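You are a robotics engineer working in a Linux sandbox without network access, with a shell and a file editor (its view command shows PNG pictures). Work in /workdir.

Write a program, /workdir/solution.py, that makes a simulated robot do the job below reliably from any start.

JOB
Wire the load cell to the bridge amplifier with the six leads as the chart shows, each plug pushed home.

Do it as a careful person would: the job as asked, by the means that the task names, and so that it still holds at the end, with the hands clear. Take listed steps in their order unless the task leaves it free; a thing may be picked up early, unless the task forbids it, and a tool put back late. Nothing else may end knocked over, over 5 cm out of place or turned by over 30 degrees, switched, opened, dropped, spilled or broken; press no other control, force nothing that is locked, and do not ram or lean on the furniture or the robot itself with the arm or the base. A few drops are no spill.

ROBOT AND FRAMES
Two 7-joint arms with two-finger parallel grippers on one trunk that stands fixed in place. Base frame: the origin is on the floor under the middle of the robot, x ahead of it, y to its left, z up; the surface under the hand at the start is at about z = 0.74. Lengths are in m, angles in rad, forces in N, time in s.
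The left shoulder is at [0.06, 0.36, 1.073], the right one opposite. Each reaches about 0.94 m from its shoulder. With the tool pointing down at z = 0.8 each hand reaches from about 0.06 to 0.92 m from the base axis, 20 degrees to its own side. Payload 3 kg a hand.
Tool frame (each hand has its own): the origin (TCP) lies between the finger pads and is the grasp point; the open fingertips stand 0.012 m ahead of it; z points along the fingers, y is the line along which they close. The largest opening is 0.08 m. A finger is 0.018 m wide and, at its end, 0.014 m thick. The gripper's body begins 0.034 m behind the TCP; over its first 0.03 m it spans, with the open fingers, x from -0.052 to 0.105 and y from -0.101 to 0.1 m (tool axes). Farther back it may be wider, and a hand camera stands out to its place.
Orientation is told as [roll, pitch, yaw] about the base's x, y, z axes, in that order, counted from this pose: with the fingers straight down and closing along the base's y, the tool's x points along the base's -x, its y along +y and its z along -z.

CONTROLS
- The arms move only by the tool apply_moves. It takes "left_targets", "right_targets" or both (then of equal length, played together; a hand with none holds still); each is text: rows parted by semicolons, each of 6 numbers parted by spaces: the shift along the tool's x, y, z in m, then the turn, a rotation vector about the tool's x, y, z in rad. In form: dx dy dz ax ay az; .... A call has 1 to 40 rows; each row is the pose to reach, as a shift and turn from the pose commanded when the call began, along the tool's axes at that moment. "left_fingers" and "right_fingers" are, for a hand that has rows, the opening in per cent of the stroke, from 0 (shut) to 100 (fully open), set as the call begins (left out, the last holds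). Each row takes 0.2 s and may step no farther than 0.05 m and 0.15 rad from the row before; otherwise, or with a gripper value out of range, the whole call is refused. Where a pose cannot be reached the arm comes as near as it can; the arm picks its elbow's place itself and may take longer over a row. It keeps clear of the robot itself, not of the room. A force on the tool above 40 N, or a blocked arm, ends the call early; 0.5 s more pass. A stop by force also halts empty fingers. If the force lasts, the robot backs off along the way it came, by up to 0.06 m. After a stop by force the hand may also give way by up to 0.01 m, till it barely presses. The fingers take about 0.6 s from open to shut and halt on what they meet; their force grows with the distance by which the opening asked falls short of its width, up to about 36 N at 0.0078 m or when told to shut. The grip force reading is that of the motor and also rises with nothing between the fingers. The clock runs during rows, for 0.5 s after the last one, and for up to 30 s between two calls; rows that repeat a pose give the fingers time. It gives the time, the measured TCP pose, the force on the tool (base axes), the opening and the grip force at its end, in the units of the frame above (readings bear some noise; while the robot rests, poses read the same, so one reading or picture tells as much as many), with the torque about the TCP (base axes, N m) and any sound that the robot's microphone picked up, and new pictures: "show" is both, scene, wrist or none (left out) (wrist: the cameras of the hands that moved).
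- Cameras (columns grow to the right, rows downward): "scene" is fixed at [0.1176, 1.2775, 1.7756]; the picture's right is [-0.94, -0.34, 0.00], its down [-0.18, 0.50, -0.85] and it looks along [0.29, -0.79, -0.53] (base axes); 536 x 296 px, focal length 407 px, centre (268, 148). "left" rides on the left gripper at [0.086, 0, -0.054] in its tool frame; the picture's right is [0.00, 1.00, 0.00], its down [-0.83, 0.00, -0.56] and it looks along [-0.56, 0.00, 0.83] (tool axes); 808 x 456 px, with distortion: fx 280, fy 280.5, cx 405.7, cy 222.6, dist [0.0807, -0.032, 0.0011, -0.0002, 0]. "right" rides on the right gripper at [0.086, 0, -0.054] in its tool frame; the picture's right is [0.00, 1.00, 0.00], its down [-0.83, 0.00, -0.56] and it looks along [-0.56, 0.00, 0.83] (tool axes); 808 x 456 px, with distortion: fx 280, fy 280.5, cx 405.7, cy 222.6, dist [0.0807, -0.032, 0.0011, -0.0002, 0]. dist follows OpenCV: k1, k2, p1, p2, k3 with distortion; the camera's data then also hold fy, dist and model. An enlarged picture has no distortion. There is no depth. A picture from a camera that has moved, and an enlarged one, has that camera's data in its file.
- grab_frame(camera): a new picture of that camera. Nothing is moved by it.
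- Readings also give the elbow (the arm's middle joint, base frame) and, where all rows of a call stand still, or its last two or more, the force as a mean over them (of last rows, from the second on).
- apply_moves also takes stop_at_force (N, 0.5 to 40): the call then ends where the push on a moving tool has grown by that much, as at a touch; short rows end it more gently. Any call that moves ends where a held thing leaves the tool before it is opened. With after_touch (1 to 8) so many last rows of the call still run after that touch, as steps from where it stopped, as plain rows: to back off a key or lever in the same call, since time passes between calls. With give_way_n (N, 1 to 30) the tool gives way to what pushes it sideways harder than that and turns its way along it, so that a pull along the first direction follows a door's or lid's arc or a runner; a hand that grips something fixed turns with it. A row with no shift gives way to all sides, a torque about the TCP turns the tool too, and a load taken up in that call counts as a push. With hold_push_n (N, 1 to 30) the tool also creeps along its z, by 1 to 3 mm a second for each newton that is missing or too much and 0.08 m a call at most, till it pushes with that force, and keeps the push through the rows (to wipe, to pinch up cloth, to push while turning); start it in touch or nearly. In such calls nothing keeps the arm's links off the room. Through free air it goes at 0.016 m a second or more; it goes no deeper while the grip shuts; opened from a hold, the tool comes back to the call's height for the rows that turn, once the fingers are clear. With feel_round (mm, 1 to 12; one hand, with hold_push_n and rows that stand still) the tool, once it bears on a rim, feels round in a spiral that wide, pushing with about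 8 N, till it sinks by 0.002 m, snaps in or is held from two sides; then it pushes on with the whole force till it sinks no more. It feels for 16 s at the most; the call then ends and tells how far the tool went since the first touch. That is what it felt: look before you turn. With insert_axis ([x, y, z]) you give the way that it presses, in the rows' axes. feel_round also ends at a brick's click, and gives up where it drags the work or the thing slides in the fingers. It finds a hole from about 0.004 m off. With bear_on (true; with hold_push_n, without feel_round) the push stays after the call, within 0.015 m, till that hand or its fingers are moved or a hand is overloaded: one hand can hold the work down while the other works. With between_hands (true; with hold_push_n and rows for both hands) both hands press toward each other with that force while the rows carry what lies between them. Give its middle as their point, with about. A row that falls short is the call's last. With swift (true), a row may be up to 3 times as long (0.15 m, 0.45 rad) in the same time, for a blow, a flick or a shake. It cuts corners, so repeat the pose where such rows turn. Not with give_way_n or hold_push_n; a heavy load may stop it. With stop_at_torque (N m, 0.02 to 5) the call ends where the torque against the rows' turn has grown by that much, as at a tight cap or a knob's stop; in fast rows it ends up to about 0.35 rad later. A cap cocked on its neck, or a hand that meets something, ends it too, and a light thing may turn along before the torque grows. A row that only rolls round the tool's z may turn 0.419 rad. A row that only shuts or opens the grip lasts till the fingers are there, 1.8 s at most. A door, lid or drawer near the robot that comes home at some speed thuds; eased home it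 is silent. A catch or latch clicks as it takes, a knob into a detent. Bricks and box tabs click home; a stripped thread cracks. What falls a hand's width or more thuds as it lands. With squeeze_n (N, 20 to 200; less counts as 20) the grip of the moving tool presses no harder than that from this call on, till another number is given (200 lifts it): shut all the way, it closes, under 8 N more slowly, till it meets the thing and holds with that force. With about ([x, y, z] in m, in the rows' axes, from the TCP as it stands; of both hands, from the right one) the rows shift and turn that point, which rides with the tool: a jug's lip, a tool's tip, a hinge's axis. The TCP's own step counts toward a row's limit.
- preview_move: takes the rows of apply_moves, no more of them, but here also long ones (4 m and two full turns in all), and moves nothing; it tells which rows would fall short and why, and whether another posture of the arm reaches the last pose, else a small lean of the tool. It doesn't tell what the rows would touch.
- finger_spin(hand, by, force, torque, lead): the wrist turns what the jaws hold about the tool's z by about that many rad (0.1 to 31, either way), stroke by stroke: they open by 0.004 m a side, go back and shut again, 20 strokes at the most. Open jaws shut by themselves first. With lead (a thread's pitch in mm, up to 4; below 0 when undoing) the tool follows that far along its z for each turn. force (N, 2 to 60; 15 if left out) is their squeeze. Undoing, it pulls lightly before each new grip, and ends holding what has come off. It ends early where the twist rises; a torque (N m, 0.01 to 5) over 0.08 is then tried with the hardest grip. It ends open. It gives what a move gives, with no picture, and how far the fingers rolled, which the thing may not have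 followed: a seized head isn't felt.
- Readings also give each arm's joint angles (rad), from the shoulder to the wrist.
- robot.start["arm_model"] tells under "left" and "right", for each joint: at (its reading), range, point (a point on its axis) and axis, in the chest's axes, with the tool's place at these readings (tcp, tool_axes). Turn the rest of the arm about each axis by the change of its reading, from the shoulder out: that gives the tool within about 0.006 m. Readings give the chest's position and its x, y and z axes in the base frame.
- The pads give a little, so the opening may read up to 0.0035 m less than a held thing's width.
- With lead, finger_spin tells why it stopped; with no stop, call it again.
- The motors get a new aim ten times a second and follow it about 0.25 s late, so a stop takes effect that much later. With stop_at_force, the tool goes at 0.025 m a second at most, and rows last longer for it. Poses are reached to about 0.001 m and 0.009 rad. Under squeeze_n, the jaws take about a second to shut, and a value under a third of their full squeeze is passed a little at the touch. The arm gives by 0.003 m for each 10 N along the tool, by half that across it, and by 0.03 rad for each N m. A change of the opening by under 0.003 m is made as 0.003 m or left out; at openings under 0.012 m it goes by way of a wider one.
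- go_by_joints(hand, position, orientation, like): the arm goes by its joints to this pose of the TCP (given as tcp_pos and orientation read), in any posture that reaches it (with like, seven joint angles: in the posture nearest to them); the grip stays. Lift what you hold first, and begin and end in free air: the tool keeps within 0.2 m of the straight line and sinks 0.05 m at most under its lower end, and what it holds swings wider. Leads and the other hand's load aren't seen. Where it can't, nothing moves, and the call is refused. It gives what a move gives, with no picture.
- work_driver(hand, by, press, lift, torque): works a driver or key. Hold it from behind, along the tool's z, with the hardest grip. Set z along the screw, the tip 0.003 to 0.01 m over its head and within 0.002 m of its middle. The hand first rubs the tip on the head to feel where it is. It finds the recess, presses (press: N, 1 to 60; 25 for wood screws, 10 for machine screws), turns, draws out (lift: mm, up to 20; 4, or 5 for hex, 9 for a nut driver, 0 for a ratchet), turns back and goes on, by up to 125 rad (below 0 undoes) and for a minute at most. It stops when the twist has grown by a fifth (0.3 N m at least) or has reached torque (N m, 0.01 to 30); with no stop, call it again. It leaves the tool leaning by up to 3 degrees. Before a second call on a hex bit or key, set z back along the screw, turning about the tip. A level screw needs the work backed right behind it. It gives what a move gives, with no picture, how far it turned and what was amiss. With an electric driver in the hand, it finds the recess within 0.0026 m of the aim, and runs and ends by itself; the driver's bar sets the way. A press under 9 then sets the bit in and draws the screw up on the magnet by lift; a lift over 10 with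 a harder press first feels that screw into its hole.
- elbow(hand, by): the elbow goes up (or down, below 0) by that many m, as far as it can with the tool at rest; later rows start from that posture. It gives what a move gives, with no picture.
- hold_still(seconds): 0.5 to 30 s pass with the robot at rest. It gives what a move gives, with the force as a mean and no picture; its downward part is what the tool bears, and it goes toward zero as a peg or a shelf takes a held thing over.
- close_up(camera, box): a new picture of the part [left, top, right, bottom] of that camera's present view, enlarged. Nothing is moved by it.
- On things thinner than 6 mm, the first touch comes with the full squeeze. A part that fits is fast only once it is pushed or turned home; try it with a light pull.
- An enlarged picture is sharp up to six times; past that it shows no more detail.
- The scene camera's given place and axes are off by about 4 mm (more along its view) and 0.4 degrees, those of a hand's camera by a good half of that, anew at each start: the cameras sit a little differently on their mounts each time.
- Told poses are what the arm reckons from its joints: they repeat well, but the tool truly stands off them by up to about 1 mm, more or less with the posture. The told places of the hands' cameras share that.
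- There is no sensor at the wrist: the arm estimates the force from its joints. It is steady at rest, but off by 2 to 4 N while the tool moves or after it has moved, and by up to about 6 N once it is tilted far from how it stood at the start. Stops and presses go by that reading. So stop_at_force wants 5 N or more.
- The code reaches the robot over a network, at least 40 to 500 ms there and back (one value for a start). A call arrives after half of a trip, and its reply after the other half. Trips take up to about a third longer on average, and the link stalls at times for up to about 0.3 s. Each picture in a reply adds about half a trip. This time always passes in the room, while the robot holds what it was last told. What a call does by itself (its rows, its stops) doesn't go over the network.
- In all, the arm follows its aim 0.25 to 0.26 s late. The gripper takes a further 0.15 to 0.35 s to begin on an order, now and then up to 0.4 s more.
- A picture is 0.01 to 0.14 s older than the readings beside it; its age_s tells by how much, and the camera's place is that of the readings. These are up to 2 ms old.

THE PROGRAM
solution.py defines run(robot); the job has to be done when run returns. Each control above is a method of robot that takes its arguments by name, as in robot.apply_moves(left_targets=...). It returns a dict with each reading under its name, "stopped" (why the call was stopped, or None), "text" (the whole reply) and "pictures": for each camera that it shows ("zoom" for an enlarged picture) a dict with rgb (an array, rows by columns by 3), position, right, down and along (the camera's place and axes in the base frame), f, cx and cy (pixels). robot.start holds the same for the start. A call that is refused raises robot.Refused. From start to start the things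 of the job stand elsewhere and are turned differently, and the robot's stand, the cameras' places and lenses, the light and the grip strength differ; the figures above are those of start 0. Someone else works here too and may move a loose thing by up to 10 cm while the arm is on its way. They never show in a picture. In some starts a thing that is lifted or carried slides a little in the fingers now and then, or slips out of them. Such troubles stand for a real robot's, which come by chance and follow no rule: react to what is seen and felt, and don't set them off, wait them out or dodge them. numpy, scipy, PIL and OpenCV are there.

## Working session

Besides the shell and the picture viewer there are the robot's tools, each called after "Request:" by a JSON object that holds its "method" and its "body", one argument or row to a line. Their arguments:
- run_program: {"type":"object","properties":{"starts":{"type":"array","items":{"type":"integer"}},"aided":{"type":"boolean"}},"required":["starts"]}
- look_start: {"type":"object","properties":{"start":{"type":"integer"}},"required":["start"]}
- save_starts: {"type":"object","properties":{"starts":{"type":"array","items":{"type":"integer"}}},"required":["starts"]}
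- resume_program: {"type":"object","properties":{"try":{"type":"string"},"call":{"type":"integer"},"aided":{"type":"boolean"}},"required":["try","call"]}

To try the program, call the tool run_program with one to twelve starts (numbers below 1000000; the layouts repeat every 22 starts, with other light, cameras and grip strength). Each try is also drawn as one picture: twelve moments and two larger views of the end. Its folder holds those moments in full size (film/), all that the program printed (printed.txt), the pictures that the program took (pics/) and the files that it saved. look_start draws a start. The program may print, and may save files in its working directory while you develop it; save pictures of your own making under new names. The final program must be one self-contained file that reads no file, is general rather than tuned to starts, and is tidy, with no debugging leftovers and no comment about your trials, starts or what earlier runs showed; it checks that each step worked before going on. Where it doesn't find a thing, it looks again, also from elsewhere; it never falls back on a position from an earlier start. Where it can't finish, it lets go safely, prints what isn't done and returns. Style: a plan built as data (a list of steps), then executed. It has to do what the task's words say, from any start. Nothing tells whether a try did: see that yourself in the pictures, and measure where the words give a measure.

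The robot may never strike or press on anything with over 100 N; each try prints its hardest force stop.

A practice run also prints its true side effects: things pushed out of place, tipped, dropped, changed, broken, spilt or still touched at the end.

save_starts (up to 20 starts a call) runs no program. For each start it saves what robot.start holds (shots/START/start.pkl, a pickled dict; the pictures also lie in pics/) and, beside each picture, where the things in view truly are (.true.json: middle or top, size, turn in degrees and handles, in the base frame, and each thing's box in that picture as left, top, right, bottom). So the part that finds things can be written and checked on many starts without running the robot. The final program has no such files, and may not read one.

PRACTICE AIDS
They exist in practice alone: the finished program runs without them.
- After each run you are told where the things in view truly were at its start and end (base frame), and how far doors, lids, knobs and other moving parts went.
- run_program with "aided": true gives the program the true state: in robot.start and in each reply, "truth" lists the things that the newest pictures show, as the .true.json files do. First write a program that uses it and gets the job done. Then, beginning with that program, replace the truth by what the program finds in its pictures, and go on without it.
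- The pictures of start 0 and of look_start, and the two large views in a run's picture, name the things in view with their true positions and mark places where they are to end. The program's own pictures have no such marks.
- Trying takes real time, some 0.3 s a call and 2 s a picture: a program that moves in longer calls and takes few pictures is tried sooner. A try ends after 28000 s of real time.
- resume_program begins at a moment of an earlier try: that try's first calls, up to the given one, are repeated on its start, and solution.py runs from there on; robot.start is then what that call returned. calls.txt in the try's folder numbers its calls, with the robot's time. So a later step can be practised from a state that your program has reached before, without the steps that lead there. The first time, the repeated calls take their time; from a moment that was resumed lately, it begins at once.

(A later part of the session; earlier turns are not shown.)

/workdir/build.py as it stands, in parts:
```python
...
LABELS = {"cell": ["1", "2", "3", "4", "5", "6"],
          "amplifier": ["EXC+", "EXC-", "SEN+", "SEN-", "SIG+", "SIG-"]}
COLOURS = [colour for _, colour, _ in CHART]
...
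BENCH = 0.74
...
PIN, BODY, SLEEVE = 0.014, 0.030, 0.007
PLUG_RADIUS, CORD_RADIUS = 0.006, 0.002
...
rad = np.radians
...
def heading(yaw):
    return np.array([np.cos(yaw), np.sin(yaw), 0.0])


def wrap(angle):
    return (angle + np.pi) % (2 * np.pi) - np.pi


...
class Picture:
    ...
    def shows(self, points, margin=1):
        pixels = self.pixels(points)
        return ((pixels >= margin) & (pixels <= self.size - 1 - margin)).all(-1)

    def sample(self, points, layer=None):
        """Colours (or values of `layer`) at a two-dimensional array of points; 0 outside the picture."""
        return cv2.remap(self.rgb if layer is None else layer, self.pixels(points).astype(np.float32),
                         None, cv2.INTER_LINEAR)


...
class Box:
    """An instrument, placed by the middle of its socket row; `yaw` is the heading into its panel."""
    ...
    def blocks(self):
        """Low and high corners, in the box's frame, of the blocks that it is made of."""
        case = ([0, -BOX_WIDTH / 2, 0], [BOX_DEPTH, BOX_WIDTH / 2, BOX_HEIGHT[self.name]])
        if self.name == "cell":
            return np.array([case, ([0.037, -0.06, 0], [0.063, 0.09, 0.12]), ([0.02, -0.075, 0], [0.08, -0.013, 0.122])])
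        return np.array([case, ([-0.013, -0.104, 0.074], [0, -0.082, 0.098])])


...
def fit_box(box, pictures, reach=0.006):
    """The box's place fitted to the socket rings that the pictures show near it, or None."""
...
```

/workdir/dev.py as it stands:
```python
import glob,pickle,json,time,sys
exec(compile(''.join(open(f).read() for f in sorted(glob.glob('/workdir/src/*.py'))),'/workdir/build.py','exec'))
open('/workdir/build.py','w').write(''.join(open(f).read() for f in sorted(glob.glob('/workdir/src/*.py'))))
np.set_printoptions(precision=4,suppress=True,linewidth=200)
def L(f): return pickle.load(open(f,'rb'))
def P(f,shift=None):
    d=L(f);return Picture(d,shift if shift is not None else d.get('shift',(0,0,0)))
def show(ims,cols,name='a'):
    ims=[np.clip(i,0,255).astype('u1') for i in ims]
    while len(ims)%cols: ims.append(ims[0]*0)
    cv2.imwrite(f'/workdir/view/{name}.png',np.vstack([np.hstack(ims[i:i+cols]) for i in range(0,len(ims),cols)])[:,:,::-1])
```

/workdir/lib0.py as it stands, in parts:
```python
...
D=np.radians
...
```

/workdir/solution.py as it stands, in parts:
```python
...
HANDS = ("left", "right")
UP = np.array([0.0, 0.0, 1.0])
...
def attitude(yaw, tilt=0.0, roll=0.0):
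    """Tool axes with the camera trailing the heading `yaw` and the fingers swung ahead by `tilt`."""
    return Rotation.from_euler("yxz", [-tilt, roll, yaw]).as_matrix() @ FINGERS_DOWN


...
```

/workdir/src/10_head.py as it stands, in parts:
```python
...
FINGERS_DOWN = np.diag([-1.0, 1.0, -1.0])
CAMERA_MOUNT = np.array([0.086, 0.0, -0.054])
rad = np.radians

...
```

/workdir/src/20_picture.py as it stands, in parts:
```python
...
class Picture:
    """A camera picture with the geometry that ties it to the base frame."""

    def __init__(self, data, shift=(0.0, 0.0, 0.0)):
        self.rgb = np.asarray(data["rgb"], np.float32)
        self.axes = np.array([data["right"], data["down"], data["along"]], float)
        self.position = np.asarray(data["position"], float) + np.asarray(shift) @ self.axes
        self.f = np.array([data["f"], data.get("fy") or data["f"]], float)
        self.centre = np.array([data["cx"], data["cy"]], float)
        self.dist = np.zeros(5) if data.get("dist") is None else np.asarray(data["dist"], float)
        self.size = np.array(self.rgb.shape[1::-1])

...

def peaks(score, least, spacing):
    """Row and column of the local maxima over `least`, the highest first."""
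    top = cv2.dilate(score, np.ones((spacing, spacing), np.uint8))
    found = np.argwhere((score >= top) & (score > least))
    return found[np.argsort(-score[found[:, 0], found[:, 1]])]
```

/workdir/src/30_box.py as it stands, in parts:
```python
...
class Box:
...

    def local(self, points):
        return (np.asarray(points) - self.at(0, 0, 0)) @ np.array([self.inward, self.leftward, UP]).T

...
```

```bash
cd /workdir && python - <<'E'
from dev import *
T=json.load(open('sv/2/truth.json'));print(T[:3])
import collections
S=collections.defaultdict(list);M=[]
for i in range(22):
    T=json.load(open(f'sv/{i}/truth.json'))
    for t in T:
        if 'plug' not in t['name']: continue
        c=np.array(t['centre'])
        for f in ('topl','topr','frontl','frontr'):
            pic=P(f'sv/{i}/{f}.pkl')
            if not pic.shows(c,30) or c[0]>0.75: continue
            o=np.arange(-0.04,0.04,0.001);G=c+np.stack(np.broadcast_arrays(o[:,None],o[None,:],0),-1)
            im=pic.sample(G);mat=np.median(im.reshape(-1,3),0)
            r=np.log(im+4)-np.log(mat+4)
            r=cv2.blur(r,(5,5))[35:46,35:46].reshape(-1,3)
            k=np.linalg.norm(r,axis=1).argsort()[-30]
            S[t['name'],f[:-1]].append(r[k]);M.append(mat)
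def feat(r): return np.c_[r.mean(1),r[:,0]-r[:,1],r[:,2]-r[:,1]]
for k in sorted(S):
    f=feat(np.array(S[k]));print(k,len(f),np.percentile(f,3,0).round(2),np.median(f,0).round(2),np.percentile(f,97,0).round(2),np.exp(np.median(S[k],0)).round(2))
f=feat(np.log(M));print(np.percentile(f,[1,50,99],0),np.percentile(M,[1,50,99],0))
E
```

```text
[{'name': 'red lead', 'centre': [0.674, 0.193, 0.742], 'corners': [[0.642, 0.307, 0.746], [0.668, 0.09, 0.742], [0.701, 0.095, 0.742], [0.688, 0.311, 0.746]], 'top_z': 0.746}, {'name': 'red plug', 'centre': [0.64, 0.331, 0.746], 'size': [0.012, 0.012, 0.051], 'yaw': 26.0, 'tilt': 90, 'foot_top_z': [0.74, 0.752]}, {'name': 'red plug', 'centre': [0.686, 0.335, 0.746], 'size': [0.012, 0.012, 0.051], 'yaw': -179.0, 'tilt': 90, 'foot_top_z': [0.74, 0.752]}]
('black plug', 'front') 3 [-0.97  0.08  0.03] [-0.78  0.13  0.05] [-0.7   0.2   0.14] [0.49 0.43 0.45]
('black plug', 'top') 40 [-1.28  0.06  0.01] [-1.03  0.11  0.05] [-0.8   0.14  0.09] [0.38 0.34 0.35]
('blue plug', 'front') 6 [-0.57 -0.35  0.42] [-0.45 -0.32  0.57] [-0.27 -0.2   0.64] [0.43 0.59 1.01]
('blue plug', 'top') 73 [-0.78 -0.36  0.34] [-0.55 -0.29  0.6 ] [-0.22 -0.17  0.65] [0.41 0.53 0.95]
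('green plug', 'front') 47 [-0.6  -0.72 -0.51] [-0.39 -0.65 -0.46] [-0.18 -0.37 -0.26] [0.53 0.99 0.61]
('green plug', 'top') 86 [-0.72 -0.69 -0.49] [-0.47 -0.58 -0.42] [-0.3  -0.33 -0.23] [0.49 0.88 0.58]
('red plug', 'front') 19 [-0.72  0.98 -0.03] [-0.44  1.19 -0.01] [-0.23  1.31  0.02] [1.46 0.42 0.41]
('red plug', 'top') 32 [-0.64  0.89 -0.05] [-0.46  1.08 -0.01] [-0.31  1.27  0.02] [1.35 0.45 0.45]
('white plug', 'front') 35 [0.38 0.11 0.02] [0.55 0.14 0.06] [0.62 0.16 0.11] [1.87 1.62 1.73]
('white plug', 'top') 60 [0.16 0.08 0.02] [0.48 0.13 0.06] [0.55 0.15 0.08] [1.71 1.52 1.62]
('yellow plug', 'front') 3 [-0.19  0.3  -1.16] [-0.17  0.31 -1.11] [-0.06  0.32 -1.1 ] [1.52 1.13 0.36]
('yellow plug', 'top') 48 [-0.56  0.25 -1.22] [-0.23  0.3  -1.03] [-0.05  0.34 -0.76] [1.36 1.01 0.36]
[[ 4.3881 -0.2024 -0.2257]
 [ 4.8032 -0.1109 -0.1281]
 [ 5.1005 -0.0505 -0.0432]] [[ 75.7362  88.8289  73.2543]
 [118.4062 131.9231 116.3748]
 [161.6786 177.2788 159.9445]]
```

```bash
cd /workdir && python - <<'E'
import re
s=open('src/10_head.py').read()
s=s.replace('''CAMERA_MOUNT = np.array([0.086, 0.0, -0.054])
''','''CAMERA_MOUNT = np.array([0.0857, 0.0, -0.0547])
CAMERA_AXES = np.array([[0.0, 1.0, 0.0], [-0.8268, 0.0, -0.5624], [-0.5624, 0.0, 0.8268]])
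STROKE = 0.08
''')
open('src/10_head.py','w').write(s)
s=open('src/20_picture.py').read()
s=s.replace('''    def __init__(self, data, shift=(0.0, 0.0, 0.0)):
        self.rgb = np.asarray(data["rgb"], np.float32)
        self.axes = np.array([data["right"], data["down"], data["along"]], float)
        self.position = np.asarray(data["position"], float) + np.asarray(shift) @ self.axes
''','''    def __init__(self, data, error=np.zeros(6), tool=np.eye(3)):
        """`error` is the camera's shift and turn on its mount, along the axes `tool`."""
        self.rgb = np.asarray(data["rgb"], np.float32)
        self.axes = Rotation.from_rotvec(tool @ error[3:]).apply([data["right"], data["down"], data["along"]])
        self.position = np.asarray(data["position"], float) + tool @ error[:3]
        self.hidden = np.zeros(self.rgb.shape[:2], np.uint8)
''')
s=s.replace('''

def peaks(''','''
    def hide(self, corners):
        """Mark what lies behind the convex body with these corners as not seen."""
        blend = np.linspace(0, 1, 9)[:, None, None, None]
        pixels = self.pixels(corners[:, None] * blend + corners[None, :] * (1 - blend)).reshape(-1, 2)
        pixels = pixels[pixels[:, 0] > -9e3]
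        if len(pixels) > 2:
            cv2.fillConvexPoly(self.hidden, cv2.convexHull(pixels.round().astype(np.int32)), 1)


def corners(low, high):
    return np.array([[x, y, z] for x in (low[0], high[0]) for y in (low[1], high[1]) for z in (low[2], high[2])])


def tool_pose(data):
    """Place and axes of the tool whose camera took this (not enlarged) picture."""
    axes = np.array([data["right"], data["down"], data["along"]]).T @ CAMERA_AXES
    return np.asarray(data["position"]) - axes @ CAMERA_MOUNT, axes


def mount_error(data, opening):
    """How a hand camera sits on its mount, from where it sees the edges of the finger pads."""
    picture, (place, axes) = Picture(data), tool_pose(data)
    shade = np.log(cv2.GaussianBlur(picture.rgb.mean(-1), (0, 0), 0.7) + 10)
    offsets = np.arange(-21, 21.1, 0.25)
    shifts = np.stack(np.meshgrid(offsets, offsets), -1).reshape(-1, 1, 2)
    run = np.linspace(0.001, 0.013, 20)[:, None]
    marks, seen = [], []
    for side in (1, -1):
        corner = np.array([0.009, side * (opening / 2 + 0.0093), -0.0056])
        edges = np.r_[corner + run * [0, 0, 1], corner - [0, side * 0.001, 0] - run * [1, 0, 0]]
        finger, pad = (cv2.remap(shade, (picture.pixels(place + (edges + [0, side * d, 0]) @ axes.T) + shifts)
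                                 .astype(np.float32), None, cv2.INTER_LINEAR) for d in (0.0007, -0.0007))
        score = np.sqrt((finger - pad).reshape(len(shifts), 2, -1).mean(-1).clip(0).prod(-1))
        marks.append(place + axes @ corner)
        seen.append(picture.pixels(marks[-1]) + np.average(shifts[:, 0], 0, (score - 0.85 * score.max()).clip(1e-12)))

    def residuals(error):
        return np.r_[(Picture(data, error, axes).pixels(marks) - seen).ravel() / 0.25, error[:3] / 0.002, error[3:] / 0.004]

    return least_squares(residuals, np.zeros(6), x_scale=0.001).x


def peaks(''')
open('src/20_picture.py','w').write(s)
s=open('dev.py').read()
s=s.replace('''def P(f,shift=None):
    d=L(f);return Picture(d,shift if shift is not None else d.get('shift',(0,0,0)))
''','''def P(f,cal=False):
    d=L(f)
    if 'error' in d: return Picture(d,d['error'],d['tool'])
    return Picture(d,mount_error(d,0.08),tool_pose(d)[1]) if cal else Picture(d)
''')
open('dev.py','w').write(s)
E
python - <<'E'
from dev import *
B=L('sv/boxes.pkl');D={0:[],1:[]};N={}
for i in range(22):
  for cal in (0,1):
    pl,pr=P(f'sv/{i}/frontl.pkl',cal),P(f'sv/{i}/frontr.pkl',cal)
    for name in ('cell','amplifier'):
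        b=Box(name,*B[i,name]);a,c=fit_box(b,[pl],0.01),fit_box(b,[pr],0.01)
        m=a if name=='cell' else c
        if cal: N[i,name]=(m.middle,m.yaw); print(i,name,m.middle,round(np.degrees(m.yaw),1),round(m.slope,4),(a.middle-c.middle) if a and c else '') if i in (0,2,3,5,7,9,11,21) else 0
        if a and c: D[cal].append(np.r_[a.middle-c.middle,m.middle[2]])
for k in D: print(k,len(D[k]),np.mean(D[k],0),np.std(D[k],0))
pickle.dump(N,open('sv/boxes.pkl','wb'))
E
```

```text
0 cell [0.7429 0.0623 0.7807] 5.2 0.0028 [ 0.0016  0.0002 -0.0012]
0 amplifier [ 0.7537 -0.2015  0.7808] 3.2 -0.0002 [-0.0009 -0.0002  0.0004]
2 cell [0.7247 0.1504 0.7793] 2.9 -0.0001 
2 amplifier [ 0.7514 -0.1172  0.7795] -0.7 0.0003 [ 0.0006  0.0002 -0.0002]
3 cell [0.74   0.0421 0.7805] 11.5 -0.0006 [-0.0004 -0.0014 -0.0002]
3 amplifier [ 0.7372 -0.2288  0.7824] 3.1 -0.0005 
5 cell [0.7961 0.0591 0.7789] -1.2 0.0003 [ 0.0006  0.0003 -0.001 ]
5 amplifier [ 0.7957 -0.2114  0.7814] -4.3 -0.0001 [-0.0005 -0.0002 -0.0009]
7 cell [0.7489 0.1134 0.7806] -2.2 0.0041 [-0.0008  0.0026 -0.0007]
7 amplifier [ 0.7321 -0.1591  0.78  ] -2.0 -0.0004 [-0.0024  0.0006 -0.0002]
9 cell [0.7547 0.0642 0.78  ] 0.5 -0.0015 [ 0.0011 -0.001   0.0005]
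9 amplifier [ 0.7132 -0.1914  0.7817] 0.8 -0.0002 
11 cell [0.7962 0.0594 0.7806] -3.1 0.0004 [-0.0012  0.0015 -0.0022]
11 amplifier [ 0.8068 -0.2158  0.7804] -4.6 0.0008 [-0.0026  0.0011 -0.002 ]
21 cell [ 0.7263 -0.0051  0.7793] 11.8 0.0007 [ 0.0013  0.0028 -0.0003]
21 amplifier [ 0.7253 -0.2721  0.7796] -3.4 -0.0006 
0 37 [-0.0005  0.0006 -0.001   0.7795] [0.0032 0.0029 0.0026 0.0021]
1 37 [-0.0001  0.0003 -0.0004  0.7801] [0.0011 0.0012 0.0011 0.0008]
```

```bash
cd /workdir && cat > src/40_leads.py <<'E'
# ---------------------------------------------------------------- leads on the bench

# Brightness, red over green and blue over green of each lead, as logarithms of its ratio to the mat.
TINTS = {"red": (-0.45, 1.1, 0.0), "blue": (-0.5, -0.3, 0.58), "green": (-0.45, -0.6, -0.43),
         "white": (0.45, 0.13, 0.06), "yellow": (-0.2, 0.3, -1.05), "black": (-1.0, 0.11, 0.05)}


@dataclass
class Plug:
    """A plug lying on the bench: the middle of its body and the heading of its pin."""
    colour: str
    centre: np.ndarray
    yaw: float
    score: float

    def at(self, ahead):
        return self.centre + ahead * heading(self.yaw)


def colour_shares(rgb, mat):
    """For each lead, how much of its colour (0 to 1) the pixels have."""
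    ratio = np.log(rgb + 4) - np.log(mat + 4)
    weight = np.array([0.5, 1.0, 1.0], np.float32)
    tint = np.stack([ratio.mean(-1), ratio[..., 0] - ratio[..., 1], ratio[..., 2] - ratio[..., 1]], -1) * weight
    known = np.array(list(TINTS.values()), np.float32) * weight
    length = np.linalg.norm(known, axis=1)
    along = tint @ (known.T / length)
    across = np.sqrt(((tint ** 2).sum(-1, keepdims=True) - along ** 2).clip(0))
    share = np.where((along == along.max(-1, keepdims=True)) & (across < 0.7 * along + 0.05), along / length, 0)
    shares = dict(zip(TINTS, np.moveaxis(share, -1, 0)))
    shares["black"] = (shares["black"] - 0.25) / 0.65
    return {colour: np.ascontiguousarray(share.clip(0, 1), np.float32) for colour, share in shares.items()}


class Plan:
    """A picture redrawn as a plan of a part of the bench, split into the colours of the leads."""

    def __init__(self, picture, centre, reach, step):
        self.eye, self.step = picture.position, step
        self.origin = np.asarray(centre[:2]) - reach
        counts = np.round(np.broadcast_to(2 * np.asarray(reach) / step, 2)).astype(int)
        x, y = (self.origin[i] + step * np.arange(counts[i]) for i in (0, 1))
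        self.grid = np.stack(np.broadcast_arrays(x[:, None], y[None, :], BENCH + PLUG_RADIUS), -1)
        self.rgb = picture.sample(self.grid)
        self.seen = picture.sample(self.grid, (1 - picture.hidden).astype(np.float32)) > 0.99
        self.shares = {colour: share * self.seen for colour, share in colour_shares(self.rgb, self.mat()).items()}

    def mat(self):
        """The colour that the bare mat has all over the plan."""
        stride = max(1, round(0.003 / self.step))
        coarse = cv2.blur(self.rgb, (stride, stride))[::stride, ::stride]
        seen = self.seen[::stride, ::stride]
        if not seen.any():
            return np.ones_like(self.rgb)
        ratio = np.log(coarse + 4) - np.log(np.median(coarse[seen], axis=0) + 4)
        bare = seen & (np.ptp(ratio, axis=-1) < 0.12) & (abs(ratio.mean(-1)) < 0.7)
        nearest = ndimage.distance_transform_edt(~bare, return_distances=False, return_indices=True)
        smooth = cv2.medianBlur(coarse[tuple(nearest)].astype(np.uint8), 15).astype(np.float32)
        return cv2.resize(smooth, self.rgb.shape[1::-1])

    def sample(self, layer, points):
        cells = (np.asarray(points)[..., :2] - self.origin) / self.step
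        return ndimage.map_coordinates(layer, np.moveaxis(cells, -1, 0), order=1, output=np.float32)

    def outline_score(self, colour, poses):
        """How well the outline of a plug's body fits the colour at each pose (x, y, yaw)."""
        poses = np.atleast_2d(poses)
        ahead = np.stack([np.cos(poses[:, 2]), np.sin(poses[:, 2])], -1)[:, None]
        aside = ahead[..., ::-1] * [-1, 1]
        lean = (poses[:, None, :2] - self.eye[:2]) / (self.eye[2] - BENCH - PLUG_RADIUS)
        lean_ahead, lean_aside = ((lean * axis).sum(-1, keepdims=True) for axis in (ahead, aside))
        stretch = np.hypot(1, lean_aside)
        flank = PLUG_RADIUS * (stretch * aside + lean_ahead * lean_aside / stretch * ahead)
        run = np.linspace(-0.4, 0.4, 9)[:, None] * BODY * ahead
        arc = np.linspace(-0.8, 0.8, 4)[:, None]
        cap = BODY / 2 * ahead + PLUG_RADIUS * (np.sin(arc) * aside + np.cos(arc) * np.sign(lean_ahead) * lean)
        edge = np.concatenate([run + flank, run - flank, cap, -cap[:, [0, 3, 0, 3]]], 1) + poses[:, None, :2]
        out = np.concatenate([np.repeat(way, n, 1) for way, n in ((aside, 9), (-aside, 9), (ahead, 4), (-ahead, 4))], 1)
        gaps = np.array([0.6, 1.3])[:, None, None, None] * (0.001 + self.step)
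        contrast = self.sample(self.shares[colour], edge - gaps * out) - self.sample(self.shares[colour], edge + gaps * out)
        contrast = contrast.mean(0)
        sides = np.stack([contrast[:, :9].mean(1), contrast[:, 9:18].mean(1)])
        return 0.35 * sides.min(0) + 0.35 * sides.mean(0) + 0.3 * contrast[:, 18:].mean(1)

    def tail(self, colour, centre, yaw):
        """How plainly a sleeve and a cord leave the body towards `yaw`."""
        run = np.linspace(0.004, 0.034, 16)[:, None, None]
        bend = np.linspace(-12, 12, 25)[:, None] * run ** 2
        points = centre + (BODY / 2 + run) * heading(yaw) + bend * heading(yaw + np.pi / 2)
        return self.sample(self.shares[colour], points).mean(0).max()

    def plugs(self, colour):
        """The plugs of this colour that the plan shows, the plainest first."""
        size = round(0.010 / self.step) | 1
        around = np.stack(np.meshgrid(np.linspace(-0.009, 0.009, 7), [-0.002, 0, 0.002],
                                      np.arange(0, 2 * np.pi, rad(10))), -1).reshape(-1, 3)
        ahead, aside, yaw = around.T
        around = np.stack([ahead * np.cos(yaw) - aside * np.sin(yaw), ahead * np.sin(yaw) + aside * np.cos(yaw), yaw], -1)
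        nudges = np.stack(np.meshgrid(*[[-1, 0, 1]] * 3), -1).reshape(-1, 3) * [0.001, 0.001, 0.06]
        found = []
        for row, column in peaks(cv2.blur(self.shares[colour], (size, size)), 0.4, 2 * size + 1)[:40]:
            poses = around + self.grid[row, column] * [1, 1, 0]
            for scale in (1, 1, 0.5, 0.5, 0.25, 0.25, 0.12):
                scores = self.outline_score(colour, poses)
                (x, y, yaw), score = poses[scores.argmax()], scores.max()
                poses = np.array([x, y, yaw]) + scale * nudges
            centre = np.array([x, y, BENCH + PLUG_RADIUS])
            before, behind = self.tail(colour, centre, yaw), self.tail(colour, centre, yaw + np.pi)
            if score > 0.25 and max(before, behind) > 0.15:
                found.append(Plug(colour, centre, wrap(yaw + np.pi * (before > behind)), score))
        found.sort(key=lambda plug: -plug.score)
        return [plug for i, plug in enumerate(found)
                if all(np.linalg.norm(plug.centre - other.centre) > 0.011 for other in found[:i])]


E
cat > /tmp/p.py <<'E'
from dev import *
B=L('sv/boxes.pkl');E=[];t0=time.time()
for i in range(22):
    T=[t for t in json.load(open(f'sv/{i}/truth.json')) if 'plug' in t['name']]
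    got={c:[] for c in COLOURS}
    for f,y in (('topl',0.22),('topr',-0.22)):
        pic=P(f'sv/{i}/{f}.pkl',1);p,R=tool_pose(L(f'sv/{i}/{f}.pkl'))
        for n in LABELS:
            b=Box(n,*B[i,n])
            for lo,hi in b.blocks(): pic.hide(np.array([b.at(*c) for c in corners(lo-0.002,hi+0.002)]))
        for s in (1,-1):
            pic.hide(p+np.r_[corners([-0.01,s*0.038,-0.006],[0.01,s*0.056,0.012]),corners([-0.012,s*0.04,-0.04],[0.012,s*0.068,-0.02])]@R.T)
        pl=Plan(pic,(0.65,y),(0.30,0.35),0.001)
        for c in COLOURS:
            for q in pl.plugs(c):
                got[c].append(q)
                for t in T:
                    d=q.at(0.0035)-t['centre']
                    if t['name'].startswith(c) and np.linalg.norm(d)<0.015: E.append([d@heading(q.yaw),d@heading(q.yaw+np.pi/2),q.score,COLOURS.index(c)])
    for c in COLOURS:
        g=got[c];u=[q for k,q in enumerate(g) if all(np.linalg.norm(q.centre-o.centre)>0.012 for o in g[:k])]
        if len(u)!=2 or any(abs(np.degrees(q.yaw)-90)>55 for q in g): print(i,c,[(q.centre[:2].round(3).tolist(),int(np.degrees(q.yaw)),round(float(q.score),2)) for q in g])
E=np.array(E)
for k,c in enumerate(COLOURS): e=E[E[:,3]==k];print(c,len(e),e.mean(0),e.std(0),e.min(0),e.max(0))
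print((time.time()-t0)/44)
E
python /tmp/p.py
```

```text
0 green [([0.552, -0.039], 100, 0.69), ([0.507, -0.043], 101, 0.67), ([0.552, -0.036], 95, 0.59), ([0.507, -0.041], 97, 0.57), ([0.581, -0.238], -70, 0.25)]
0 white [([0.939, -0.105], -103, 0.35), ([0.941, -0.062], 95, 0.32), ([0.94, -0.09], -53, 0.29)]
0 yellow [([0.554, 0.245], 96, 0.57), ([0.6, 0.25], 97, 0.56), ([0.937, 0.379], 120, 0.28)]
1 red [([0.733, 0.379], 97, 0.67)]
1 white [([0.894, 0.157], 90, 0.32), ([0.904, 0.167], -180, 0.31), ([0.789, -0.335], -83, 0.74), ([0.743, -0.342], 94, 0.65)]
1 black [([0.546, -0.005], 84, 0.73), ([0.5, 0.002], 85, 0.73), ([0.547, -0.005], 81, 0.58), ([0.501, -0.0], 79, 0.56), ([0.521, -0.222], -90, 0.35)]
3 white [([0.904, 0.141], 178, 0.29), ([0.942, -0.055], 92, 0.32), ([0.931, -0.049], 13, 0.31)]
3 yellow [([0.606, 0.345], 125, 0.63), ([0.568, 0.319], 125, 0.62), ([0.931, 0.39], 9, 0.28), ([0.885, 0.373], -155, 0.25)]
3 black [([0.536, -0.049], 100, 0.62), ([0.49, -0.055], 101, 0.56), ([0.537, -0.046], 97, 0.66), ([0.492, -0.052], 96, 0.6), ([0.563, -0.273], -88, 0.33)]
4 green [([0.565, -0.03], 102, 0.69), ([0.61, -0.023], 101, 0.67), ([0.611, -0.023], 99, 0.69), ([0.565, -0.029], 99, 0.67), ([0.611, -0.138], 100, 0.27)]
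4 white [([0.94, 0.169], 98, 0.54), ([0.94, 0.153], 98, 0.45), ([0.719, -0.268], 99, 0.78), ([0.676, -0.288], 98, 0.71)]
4 yellow [([0.477, 0.268], 61, 0.53), ([0.516, 0.245], 62, 0.52), ([0.939, 0.387], 23, 0.29)]
5 yellow [([0.577, 0.281], 109, 0.6), ([0.62, 0.297], 110, 0.59), ([0.944, 0.376], 104, 0.31), ([0.896, 0.361], 83, 0.28)]
6 white [([0.737, -0.35], 85, 0.69)]
6 yellow [([0.632, 0.392], 64, 0.59), ([0.591, 0.412], 64, 0.58), ([0.939, 0.385], 22, 0.27)]
7 white [([0.691, -0.262], 95, 0.78), ([0.644, -0.267], 99, 0.68), ([0.918, -0.227], 174, 0.36), ([0.912, -0.071], 100, 0.26)]
7 yellow [([0.505, 0.317], 106, 0.63), ([0.462, 0.303], 106, 0.6), ([0.939, 0.386], 18, 0.27)]
8 white [([0.89, 0.195], 87, 0.3), ([0.652, -0.26], 59, 0.76), ([0.692, -0.283], 57, 0.75)]
9 red [([0.723, 0.403], 64, 0.65)]
9 white []
9 yellow [([0.626, 0.367], 66, 0.54), ([0.583, 0.384], 65, 0.54), ([0.931, 0.383], 0, 0.29)]
10 red [([0.563, 0.288], 85, 0.64), ([0.61, 0.285], 90, 0.63), ([0.582, 0.056], 38, 0.26)]
10 white [([0.901, 0.075], -93, 0.31), ([0.642, -0.252], 114, 0.78), ([0.685, -0.233], 111, 0.75)]
10 yellow [([0.452, 0.274], 118, 0.59), ([0.493, 0.294], 117, 0.59), ([0.869, 0.561], 47, 0.39)]
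10 black [([0.542, -0.039], 121, 0.57), ([0.581, -0.014], 122, 0.56), ([0.548, -0.108], -141, 0.32), ([0.58, -0.014], 120, 0.77), ([0.541, -0.037], 121, 0.71), ([0.558, -0.103], 55, 0.41), ([0.532, -0.137], -119, 0.39)]
11 yellow [([0.738, 0.375], 113, 0.6), ([0.695, 0.359], 112, 0.57), ([0.944, 0.384], 103, 0.33), ([0.895, 0.367], 94, 0.32)]
12 red [([0.719, 0.337], 107, 0.66), ([0.764, 0.347], 108, 0.6), ([0.69, 0.26], -143, 0.34)]
12 white [([0.729, -0.293], 70, 0.75), ([0.685, -0.28], 72, 0.74), ([0.924, -0.199], 177, 0.3), ([0.913, -0.189], -89, 0.3)]
13 white [([0.944, -0.053], 105, 0.42)]
13 yellow [([0.614, 0.296], 106, 0.64), ([0.658, 0.31], 107, 0.63), ([0.898, 0.367], 103, 0.31), ([0.94, 0.382], 91, 0.29)]
14 black [([0.533, 0.155], 73, 0.62), ([0.577, 0.14], 68, 0.61), ([0.572, 0.123], 80, 0.31)]
15 white [([0.745, -0.323], 117, 0.65), ([0.705, -0.346], 118, 0.62), ([0.941, -0.194], -68, 0.27)]
16 red [([0.754, 0.414], 68, 0.34)]
16 white [([0.903, 0.101], 170, 0.31), ([0.893, 0.077], -94, 0.31), ([0.893, 0.093], 89, 0.3), ([0.941, -0.062], 95, 0.36)]
17 white [([0.907, 0.178], -178, 0.32), ([0.897, 0.168], 92, 0.32), ([0.686, -0.218], 126, 0.85), ([0.649, -0.246], 126, 0.78), ([0.942, -0.22], -82, 0.48)]
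18 blue [([0.503, -0.166], 93, 0.69), ([0.55, -0.162], 90, 0.69), ([0.57, -0.367], 70, 0.26)]
19 white [([0.906, 0.061], 172, 0.47)]
19 yellow [([0.452, 0.194], 122, 0.63), ([0.489, 0.221], 126, 0.6), ([0.846, 0.343], 94, 0.37), ([0.848, 0.316], -89, 0.3)]
20 yellow [([0.502, 0.263], 122, 0.55), ([0.541, 0.288], 123, 0.5), ([0.944, 0.381], 103, 0.32), ([0.896, 0.364], 100, 0.29)]
21 yellow [([0.504, 0.262], 67, 0.53), ([0.546, 0.243], 66, 0.52), ([0.843, 0.346], 96, 0.37), ([0.844, 0.324], 91, 0.3)]
21 black [([0.604, -0.151], 90, 0.55), ([0.65, -0.149], 90, 0.51), ([0.804, -0.121], 2, 0.43)]
red 41 [-0.0014  0.001   0.6426  0.    ] [0.0025 0.0012 0.0646 0.    ] [-0.011  -0.0022  0.3392  0.    ] [0.0016 0.0032 0.7202 0.    ]
blue 44 [-0.0007  0.0008  0.6541  1.    ] [0.0011 0.001  0.0415 0.    ] [-0.0029 -0.001   0.5725  1.    ] [0.0017 0.0033 0.7381 1.    ]
green 86 [-0.0019  0.0006  0.66    2.    ] [0.0016 0.0012 0.0455 0.    ] [-0.0052 -0.003   0.5539  2.    ] [0.0022 0.0037 0.7401 2.    ]
white 31 [-0.0008  0.0013  0.7257  3.    ] [0.0023 0.0012 0.0549 0.    ] [-0.0054 -0.0008  0.6199  3.    ] [0.0094 0.0038 0.8453 3.    ]
yellow 44 [-0.001   0.0009  0.5675  4.    ] [0.0014 0.0012 0.0402 0.    ] [-0.0033 -0.0019  0.4842  4.    ] [0.0022 0.0029 0.6357 4.    ]
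black 35 [-0.0015  0.0005  0.6294  5.    ] [0.0014 0.0015 0.1018 0.    ] [-0.0047 -0.0038  0.4057  5.    ] [0.002  0.003  0.7745 5.    ]
0.3466405055739663
```

```bash
cd /workdir && python - <<'E'
s=open('src/40_leads.py').read()
a=s.index('        self.seen = picture.sample');b=s.index('    def sample(self, layer')
s=s[:a]+'''        self.seen = picture.sample(self.grid, (1 - picture.hidden).astype(np.float32)) > 0.99
        mat, bulky = self.background()
        self.seen &= ~bulky
        self.shares = {colour: share * self.seen for colour, share in colour_shares(self.rgb, mat).items()}

    def background(self):
        """The colour that the bare mat has all over the plan, and where things bulkier than a lead cover it."""
        stride = max(1, round(0.003 / self.step))
        size = self.rgb.shape[1::-1]
        coarse = cv2.resize(self.rgb, None, fx=1 / stride, fy=1 / stride, interpolation=cv2.INTER_AREA)
        seen = cv2.resize(self.seen.astype(np.float32), coarse.shape[1::-1], interpolation=cv2.INTER_AREA) > 0.99
        ratio = np.log(coarse + 4) - np.log(np.median(coarse[seen], axis=0) + 4 if seen.any() else 1)
        bare = seen & (np.ptp(ratio, axis=-1) < 0.09) & (abs(ratio.mean(-1)) < 0.7)
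        nearest = ndimage.distance_transform_edt(~bare, return_distances=False, return_indices=True)
        smooth = cv2.medianBlur(coarse[tuple(nearest)].astype(np.uint8), 15).astype(np.float32)
        bulky = cv2.morphologyEx((~bare).astype(np.uint8), cv2.MORPH_OPEN, cv2.getStructuringElement(cv2.MORPH_ELLIPSE, (13, 13)))
        return cv2.resize(smooth, size), cv2.resize(bulky, size) > 0

'''+s[b:]
open('src/40_leads.py','w').write(s)
s=open('src/30_box.py').read()
s=s.replace('''    def local(self, points):''','''    def world(self, points):
        return self.at(0, 0, 0) + np.asarray(points) @ np.array([self.inward, self.leftward, UP])

    def local(self, points):''')
open('src/30_box.py','w').write(s)
E
cat > src/50_hands.py <<'E'
# ---------------------------------------------------------------- the robot

SIDE = {"left": 1, "right": -1}
OTHER = {"left": "right", "right": "left"}


class Setback(Exception):
    """A step did not work out, and may be tried again."""


def pose(place, yaw=0.0, tilt=0.0, roll=0.0):
    return np.array([*place, yaw, tilt, roll], float)


def shifted(start, shift):
    return start + np.r_[shift, 0, 0, 0]


def camera_pose(place, yaw, tilt):
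    """The tool's pose that brings its camera to a place."""
    return pose(place - attitude(yaw, tilt) @ CAMERA_MOUNT, yaw, tilt)


class Hands:
    """Moves and pictures. A pose is x, y, z, yaw, tilt and roll; the yaw counts the wrist's whole turn."""

    def __init__(self, robot):
        self.robot, self.reply, self.heard = robot, robot.start, ""
        chest = np.array(robot.start["chest position"])
        self.shoulder = {hand: chest + robot.start["arm_model"][hand]["point"][0] for hand in HANDS}
        self.mount = {hand: mount_error(robot.start["pictures"][hand], self.opening(hand)) for hand in HANDS}

    def opening(self, hand):
        return self.reply[hand + "_grip_width"]

    def force(self, hand):
        return np.array(self.reply[hand + "_wrist_force"])

    def bearing(self, hand, place):
        return np.arctan2(*(place[:2] - self.shoulder[hand][:2])[::-1])

    def pose(self, hand):
        place = np.array(self.reply[hand + "_tcp_pos"])
        tilt, roll, yaw = Rotation.from_euler("xyz", self.reply[hand + "_orientation"]).as_euler("yxz")
        wrist = self.bearing(hand, place) + self.reply[hand + "_joint angles"][6]
        return pose(place, wrist + wrap(yaw - wrist), -tilt, roll)

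    def unwound(self, hand, target):
        """The same pose with its yaw counted from the middle of the wrist's range."""
        middle = self.bearing(hand, target) - rad(45)
        return pose(target[:3], middle + wrap(target[3] - middle), *target[4:])

    def slack(self, hand, target):
        """How far the arm is from being stretched out at this pose."""
        axis = attitude(*target[3:])[:, 2]
        arm = target[:3] - 0.207 * axis - self.shoulder[hand]
        return 0.7194 - np.hypot(np.linalg.norm(np.cross(arm, axis)) - 0.088, arm @ axis)

    @staticmethod
    def rows(start, poses):
        axes = attitude(*start[3:])
        steps = [np.r_[(p[:3] - start[:3]) @ axes, Rotation.from_matrix(axes.T @ attitude(*p[3:])).as_rotvec()] for p in poses]
        return "; ".join(" ".join(f"{value:.5f}" for value in step) for step in steps)

    @staticmethod
    def path(start, waypoints, speed):
        poses = []
        for first, last in zip([start, *waypoints], waypoints):
            count = max(np.linalg.norm(last[:3] - first[:3]) / (0.2 * speed), np.linalg.norm(last[3:] - first[3:]) / 0.13, 1)
            poses.extend(np.linspace(first, last, int(np.ceil(count)) + 1)[1:])
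        return poses

    def call(self, control, **arguments):
        self.reply = getattr(self.robot, control)(**arguments)
        self.heard += "".join(line for line in self.reply["text"].splitlines() if line.startswith("heard"))

    def move_both(self, routes, speed=0.22, opening=None, **options):
        """Take each hand through its waypoints; tells whether nothing stopped them."""
        starts = {hand: self.pose(hand) for hand in routes}
        paths = {hand: self.path(starts[hand], route or [starts[hand]], speed) for hand, route in routes.items()}
        count = max(map(len, paths.values()))
        for first in range(0, count, 40):
            for hand, path in paths.items():
                poses = (path + [path[-1]] * (count - len(path)))[first:first + 40]
                options[hand + "_targets"] = self.rows(starts[hand], poses)
                starts[hand] = poses[-1]
                if opening is not None:
                    options[hand + "_fingers"] = 100 * opening / STROKE
            self.call("apply_moves", **options)
            if self.reply["stopped"]:
                return False
        return True

    def move(self, hand, *waypoints, **options):
        return self.move_both({hand: waypoints}, **options)

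    def picture(self, hand, around=None):
        """A picture by this hand's camera, enlarged to the points `around` if there are any."""
        if around is None:
            self.call("grab_frame", camera=hand)
            data = self.reply["pictures"][hand]
        else:
            data = self.robot.close_up(camera=hand, box=self.frame(hand, around))["pictures"]["zoom"]
        place, axes = self.pose(hand)[:3], attitude(*self.pose(hand)[3:])
        picture = Picture(data, self.mount[hand], axes)
        for side in (1, -1):
            finger = np.r_[corners([-0.01, -0.001, -0.006], [0.01, 0.016, 0.012]), corners([-0.012, 0, -0.04], [0.012, 0.028, -0.02])]
            picture.hide(place + (finger + [0, self.opening(hand) / 2, 0]) * [1, side, 1] @ axes.T)
        return picture

    def frame(self, hand, points):
        """The box round these points in the present view of a hand's camera."""
        place, axes = self.pose(hand)[:3], attitude(*self.pose(hand)[3:])
        right, down, along = CAMERA_AXES @ axes.T
        view = Picture({**self.robot.start["pictures"][hand], "position": place + axes @ CAMERA_MOUNT,
                        "right": right, "down": down, "along": along})
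        pixels = view.pixels(points)
        pixels = pixels[pixels[:, 0] > -9e3].clip(0, view.size - 1)
        return [int(value) for value in (*pixels.min(0), *pixels.max(0))]


E
cat > t_exp.py <<'E'
def near(H,hand,colour,c,r=0.06):
    pic=H.picture(hand,c+corners([-r,-r,0],[r,r,0]))
    ps=Plan(pic,c,r,0.0005).plugs(colour)
    return min(ps,key=lambda p:np.linalg.norm(p.centre-c)-0.05*p.score)
def pick(H,hand,colour,c,yaw):
    g=H.unwound(hand,pose(c,yaw,rad(25)));g[2]=0.87
    H.move(hand,shifted(g,UP*0.08),g,opening=0.028)
    p=near(H,hand,colour,c);print(p)
    g=H.unwound(hand,pose(p.at(-0.0065),p.yaw,rad(25)));g[2]=0.7562
    H.move(hand,shifted(g,UP*0.02));H.move(hand,g,speed=0.04)
    H.move(hand,opening=0);print(H.opening(hand),H.pose(hand)-g)
    return g
def tr(robot,H,colour):
    r=robot.close_up(camera='scene',box=[150,60,330,200])
    print([(t['centre'],t.get('tilt')) for t in r['truth'] if t['name']==colour+' plug'])
def run(robot):
    np.set_printoptions(precision=4,suppress=True)
    H=Hands(robot)
    H.move('left',camera_pose([0.5,0.38,1.0],rad(-90),rad(30)))
    g=pick(H,'right','blue',np.array([0.555,-0.155,0.746]),rad(85))
    print(H.reply['text'])
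    print(robot.preview_move(right_targets=H.rows(g,[shifted(g,UP*0.1),pose([0.55,-0.15,0.85],3.1,0.4),pose([0.9,0.3,0.85],1,0.4)])))
    for z in (0.1,0.25,0.4,0.53):
        H.move('right',shifted(g,UP*z),speed=0.12);H.picture('left');tr(robot,H,'blue')
    H.move('right',pose([0.5,-0.2,1.29],0,rad(25)));H.picture('left');tr(robot,H,'blue')
    H.move('right',pose([0.6,-0.15,1.1],0,rad(25)),speed=0.12);H.picture('left');tr(robot,H,'blue')
    H.move('right',pose([0.69,-0.1,0.8],0,rad(25)),speed=0.12);H.picture('left');tr(robot,H,'blue')
    d=H.reply['pictures']['left'];print(tool_pose(d)[0]-H.pose('left')[:3])
E
cat src/*.py t_exp.py > solution.py; sed -i 's/^for i in range(22):/for i in range(22):/; s/if len(u)!=2 or/if len([q for q in u if q.score>0.45])!=2 or 0 and/' /tmp/p.py; python /tmp/p.py
```

```text
1 red [([0.733, 0.379], 97, 0.67)]
5 red [([0.844, 0.338], 98, 0.5), ([0.795, 0.329], 86, 0.41)]
6 white [([0.737, -0.35], 87, 0.67)]
9 red [([0.723, 0.403], 64, 0.64)]
16 red []
18 black [([0.512, 0.109], 117, 0.43), ([0.476, 0.086], 107, 0.42), ([0.512, 0.109], 116, 0.77), ([0.471, 0.088], 113, 0.72)]
red 39 [-0.0011  0.001   0.651   0.    ] [0.0023 0.0012 0.0438 0.    ] [-0.0134 -0.0022  0.4961  0.    ] [0.0016 0.0031 0.7174 0.    ]
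blue 44 [-0.0007  0.0008  0.6548  1.    ] [0.001  0.001  0.0405 0.    ] [-0.0026 -0.0012  0.5793  1.    ] [0.0018 0.0034 0.7356 1.    ]
green 86 [-0.0019  0.0006  0.6604  2.    ] [0.0016 0.0012 0.046  0.    ] [-0.0052 -0.003   0.5543  2.    ] [0.0022 0.0033 0.7408 2.    ]
white 43 [-0.0009  0.0011  0.7345  3.    ] [0.0023 0.0011 0.0614 0.    ] [-0.0051 -0.0005  0.6164  3.    ] [0.0103 0.0038 0.8485 3.    ]
yellow 44 [-0.0009  0.0009  0.5676  4.    ] [0.0014 0.0012 0.0395 0.    ] [-0.0033 -0.0019  0.4845  4.    ] [0.002  0.003  0.6352 4.    ]
black 35 [-0.0015  0.0005  0.6255  5.    ] [0.0015 0.0015 0.1008 0.    ] [-0.0053 -0.0037  0.4152  5.    ] [0.002  0.003  0.7705 5.    ]
0.24996848539872604
```

Request:
{"method": "run_program", "body": {
  "starts": [2],
  "aided": true
}}

```text
start 2: the program crashed; ended at 18 s after 10 calls; force stops 0; side effects: lc blue lead a is still touched; picture: runs/013_start2/film.png
truly, at the start (base frame, m): red lead middle [0.674, 0.193, 0.742]; red plug middle [0.64, 0.331, 0.746], turned 26.0 degrees; red plug middle [0.686, 0.335, 0.746], turned -179.0 degrees; blue lead middle [0.546, -0.29, 0.742]; blue plug middle [0.544, -0.149, 0.746], turned 10.0 degrees; blue plug middle [0.589, -0.155, 0.746], turned 168.0 degrees; green lead middle [0.663, -0.084, 0.742]; green plug middle [0.62, 0.051, 0.746], turned -176.0 degrees; green plug middle [0.666, 0.058, 0.746], turned -177.0 degrees; white lead middle [0.651, -0.378, 0.742]; white plug middle [0.619, -0.24, 0.746], turned 180.0 degrees; white plug middle [0.665, -0.237, 0.746], turned 178.0 degrees; yellow lead middle [0.505, 0.222, 0.742]; yellow plug middle [0.437, 0.347, 0.746], turned -173.0 degrees; yellow plug middle [0.481, 0.362, 0.746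], turned 25.0 degrees; black lead middle [0.481, -0.077, 0.742]
truly, at the end (base frame, m): red lead middle [0.674, 0.193, 0.742]; red plug middle [0.64, 0.331, 0.746], turned 26.0 degrees; blue lead middle [0.546, -0.289, 0.743]; blue plug middle [0.539, -0.145, 0.746], turned 179.0 degrees; blue plug middle [0.589, -0.155, 0.746], turned 168.0 degrees; green lead middle [0.663, -0.084, 0.742]; green plug middle [0.62, 0.051, 0.746], turned -176.0 degrees; green plug middle [0.666, 0.058, 0.746], turned -177.0 degrees; white lead middle [0.651, -0.378, 0.742]; white plug middle [0.619, -0.24, 0.746], turned 180.0 degrees; white plug middle [0.665, -0.237, 0.746], turned 178.0 degrees; yellow lead middle [0.505, 0.222, 0.742]; black lead middle [0.481, -0.077, 0.742]; black plug middle [0.478, 0.064, 0.746], turned 168.0 degrees; black plug middle [0.523, 0.058, 0.746], turned 167.0 degrees; bridge amplifier middle [0.797, -0.118, 0.793], turned -91.0 degrees
, {'name': 'blue plug', 'centre': [0.589, -0.155, 0.746], 'size': [0.012, 0.012, 0.051], 'yaw': 168.0, 'tilt': 90, 'foot_top_z': [0.74, 0.752]}, {'name': 'green lead', 'centre': [0.663, -0.084, 0.742], 'corners': [[0.624, 0.028, 0.746], [0.66, -0.184, 0.742], [0.691, -0.182, 0.742], [0.669, 0.035, 0.746]], 'top_z': 0.746}, {'name': 'green plug', 'centre': [0.62, 0.051, 0.746], 'size': [0.012, 0.012, 0.051], 'yaw': -176.0, 'tilt': 90, 'foot_top_z': [0.74, 0.752]}, {'name': 'green plug', 'centre': [0.666, 0.058, 0.746], 'size': [0.012, 0.012, 0.051], 'yaw': -177.0, 'tilt': 90, 'foot_top_z': [0.74, 0.752]}, {'name': 'white lead', 'centre': [0.651, -0.378, 0.742], 'corners': [[0.621, -0.263, 0.746], [0.639, -0.478, 0.742], [0.671, -0.478, 0.742], [0.667, -0.26, 0.746]], 'top_z': 0.746}, {'name': 'white plug', 'centre':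 [0.619, -0.24, 0.746], 'size': [0.012, 0.012, 0.051], 'yaw': 180.0, 'tilt': 90, 'foot_top_z': [0.74, 0.752]}, {'name': 'white plug', 'centre': [0.665, -0.237, 0.746], 'size': [0.012, 0.012, 0.051], 'yaw': 178.0, 'tilt': 90, 'foot_top_z': [0.74, 0.752]}, {'name': 'yellow lead', 'centre': [0.505, 0.222, 0.742], 'corners': [[0.445, 0.324, 0.746], [0.525, 0.123, 0.742], [0.554, 0.134, 0.742], [0.488, 0.339, 0.746]], 'top_z': 0.746}, {'name': 'yellow plug', 'centre': [0.437, 0.347, 0.746], 'size': [0.012, 0.012, 0.051], 'yaw': -173.0, 'tilt': 90, 'foot_top_z': [0.74, 0.752]}, {'name': 'yellow plug', 'centre': [0.481, 0.362, 0.746], 'size': [0.012, 0.012, 0.051], 'yaw': 25.0, 'tilt': 90, 'foot_top_z': [0.74, 0.752]}, {'name': 'black lead', 'centre': [0.481, -0.077, 0.742], 'corners': [[0.451, -0.173, 0.742], [0.482, -0.179, 0.742], [0.52, 0.035, 0.746], [0.475, 0.041, 0.746]], 'top_z': 0.746}], 'pictures': {}}
Traceback (most recent call last):
  File "solution.py", line 542, in run
    H.move('right',shifted(g,UP*z),speed=0.12);H.picture('left');tr(robot,H,'blue')
                                               ~~~~~~~~~^^^^^^^^
  File "solution.py", line 501, in picture
    place, axes = self.pose(hand)[:3], attitude(*self.pose(hand)[3:])
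                  ~~~~~~~~~^^^^^^
  File "solution.py", line 440, in pose
    place = np.array(self.reply[hand + "_tcp_pos"])
                     ~~~~~~~~~~^^^^^^^^^^^^^^^^^^^
KeyError: 'left_tcp_pos'
```

```bash
cd /workdir && cut -c1-900 runs/013_start2/printed.txt | head -30; cat runs/013_start2/calls.txt | cut -c1-150; ls runs/013_start2/pics; cat runs/013_start2/pics/*zoom*.json | head -c 900
```

```text
Plug(colour='blue', centre=array([ 0.5422, -0.1521,  0.746 ]), yaw=np.float64(1.4562634015954634), score=np.float32(0.8683551))
0.0 [ 0.0009 -0.0006  0.0103 -2.6306  0.0017  0.0036]
time: 17.1
left_tcp_pos: [0.5005, 0.2782, 0.9961]
left_orientation: [-0.002, -0.518, -1.567]
left_wrist_force: [3.2, 1.0, 1.6]
left_mean force: [3.07, 1.12, 1.38]
left_wrist_torque: [0.01, 0.01, -0.11]
left_grip_width: 0.08
left_grasp_force: 0.1
left_joint angles: [0.567, -0.209, -0.531, 2.522, 0.56, 0.857, -1.904]
left_elbow: [0.0859, 0.3932, 1.3969]
right_tcp_pos: [0.5423, -0.1592, 0.7665]
right_orientation: [0.004, -0.438, -1.176]
right_wrist_force: [-2.0, 0.0, 0.8]
right_mean force: [-2.45, 0.86, -0.64]
right_wrist_torque: [-0.16, -0.4, -0.05]
right_grip_width: 0.0
right_grasp_force: 22.6
right_joint angles: [-0.545, 1.016, 1.075, 2.129, -1.536, 1.269, -3.646]
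right_elbow: [0.345, -0.4481, 1.2059]
right joints allow a turn about the tool's z of: [5.76, 0.0]
chest position: [-0.0003, 0.0, 1.073]
chest axes: [[1.0, 0.0, 0.0001], [0.0, 1.0, 0.0], [-0.0001, 0.0, 1.0]]
{'stopped': None, 'text': 'right hand would fall short: row 1, 2, 3 (row 1: joint 7 at its end (1 is at the shoulder); short by 0.094 m and 0.0 rad; another posture of the arm reaches the last pose)', 'right hand would fall short': 'row 1, 2, 3 (row 1: joint 7 at its end (1 is at the shoulder); short by 0.094 m and 0.0 rad; another posture of the arm reaches the last pose)', 'truth': [{'name': 'red lead', 'centre': [0.674, 0.193, 0.742], 'corners': [[0.642, 0.307, 0.746], [0.668, 0.09, 0.742], [0.701, 0.095, 0.742], [0.688, 0.311, 0.746]], 'top_z': 0.746}, {'name': 'red plug', 'centre': [0.64, 0.331, 0.746], 'size': [0.012, 0.012, 0.051], 'yaw': 26.0, 'tilt': 90, 'foot_top_z': [0.74, 0.752]}, {'name': 'red plug', 'centre': [0.686, 0.335, 0.746], 'size': [0.012, 0.012, 0.051], 'yaw': -179.0, 'tilt': 90, 'foot_top_z': [0.74, 0.752]}, {'name': 'blue lead', 'centre': [0.546, -0.289, 0.743], 
Traceback (most recent call last):
1 3.4 s apply_moves
2 6.8 s apply_moves
3 7.0 s close_up
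4 8.4 s apply_moves
5 14.9 s apply_moves
6 15.8 s apply_moves
7 17.1 s apply_moves
8 17.2 s preview_move
9 18.0 s apply_moves
10 18.2 s grab_frame
000_left.json
000_left.png
000_right.json
000_right.png
000_scene.json
000_scene.png
004_zoom.json
004_zoom.png
012_left.json
012_left.png
{"position": [0.5461, -0.2551, 0.8834], "right": [-0.9964, 0.0846, 0.0028], "down": [0.0456, 0.5094, 0.8593], "along": [0.0712, 0.8564, -0.5114], "f": 698.2, "cx": 421.9, "cy": 549.7, "age_s": 0.044}
```

```bash
cd /workdir && python - <<'E'
s=open('src/50_hands.py').read()
s=s.replace('+ self.reply[hand + "_joint angles"][6]','+ SIDE[hand] * self.reply[hand + "_joint angles"][6]')
s=s.replace('self.bearing(hand, target) - rad(45)','self.bearing(hand, target) - SIDE[hand] * rad(45)')
s=s.replace('''            self.call("grab_frame", camera=hand)
            data = self.reply["pictures"][hand]
''','''            data = self.robot.grab_frame(camera=hand)["pictures"][hand]
''')
open('src/50_hands.py','w').write(s)
s=open('t_exp.py').read()
s=s.replace("    print(H.reply['text'])\n","").replace("0.4)])))","0.4)]))['text'])").replace("d=H.reply['pictures']['left']","d=robot.grab_frame(camera='left')['pictures']['left']")
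open('t_exp.py','w').write(s)
E
cat src/*.py t_exp.py > solution.py
```

```text
(no output)
```

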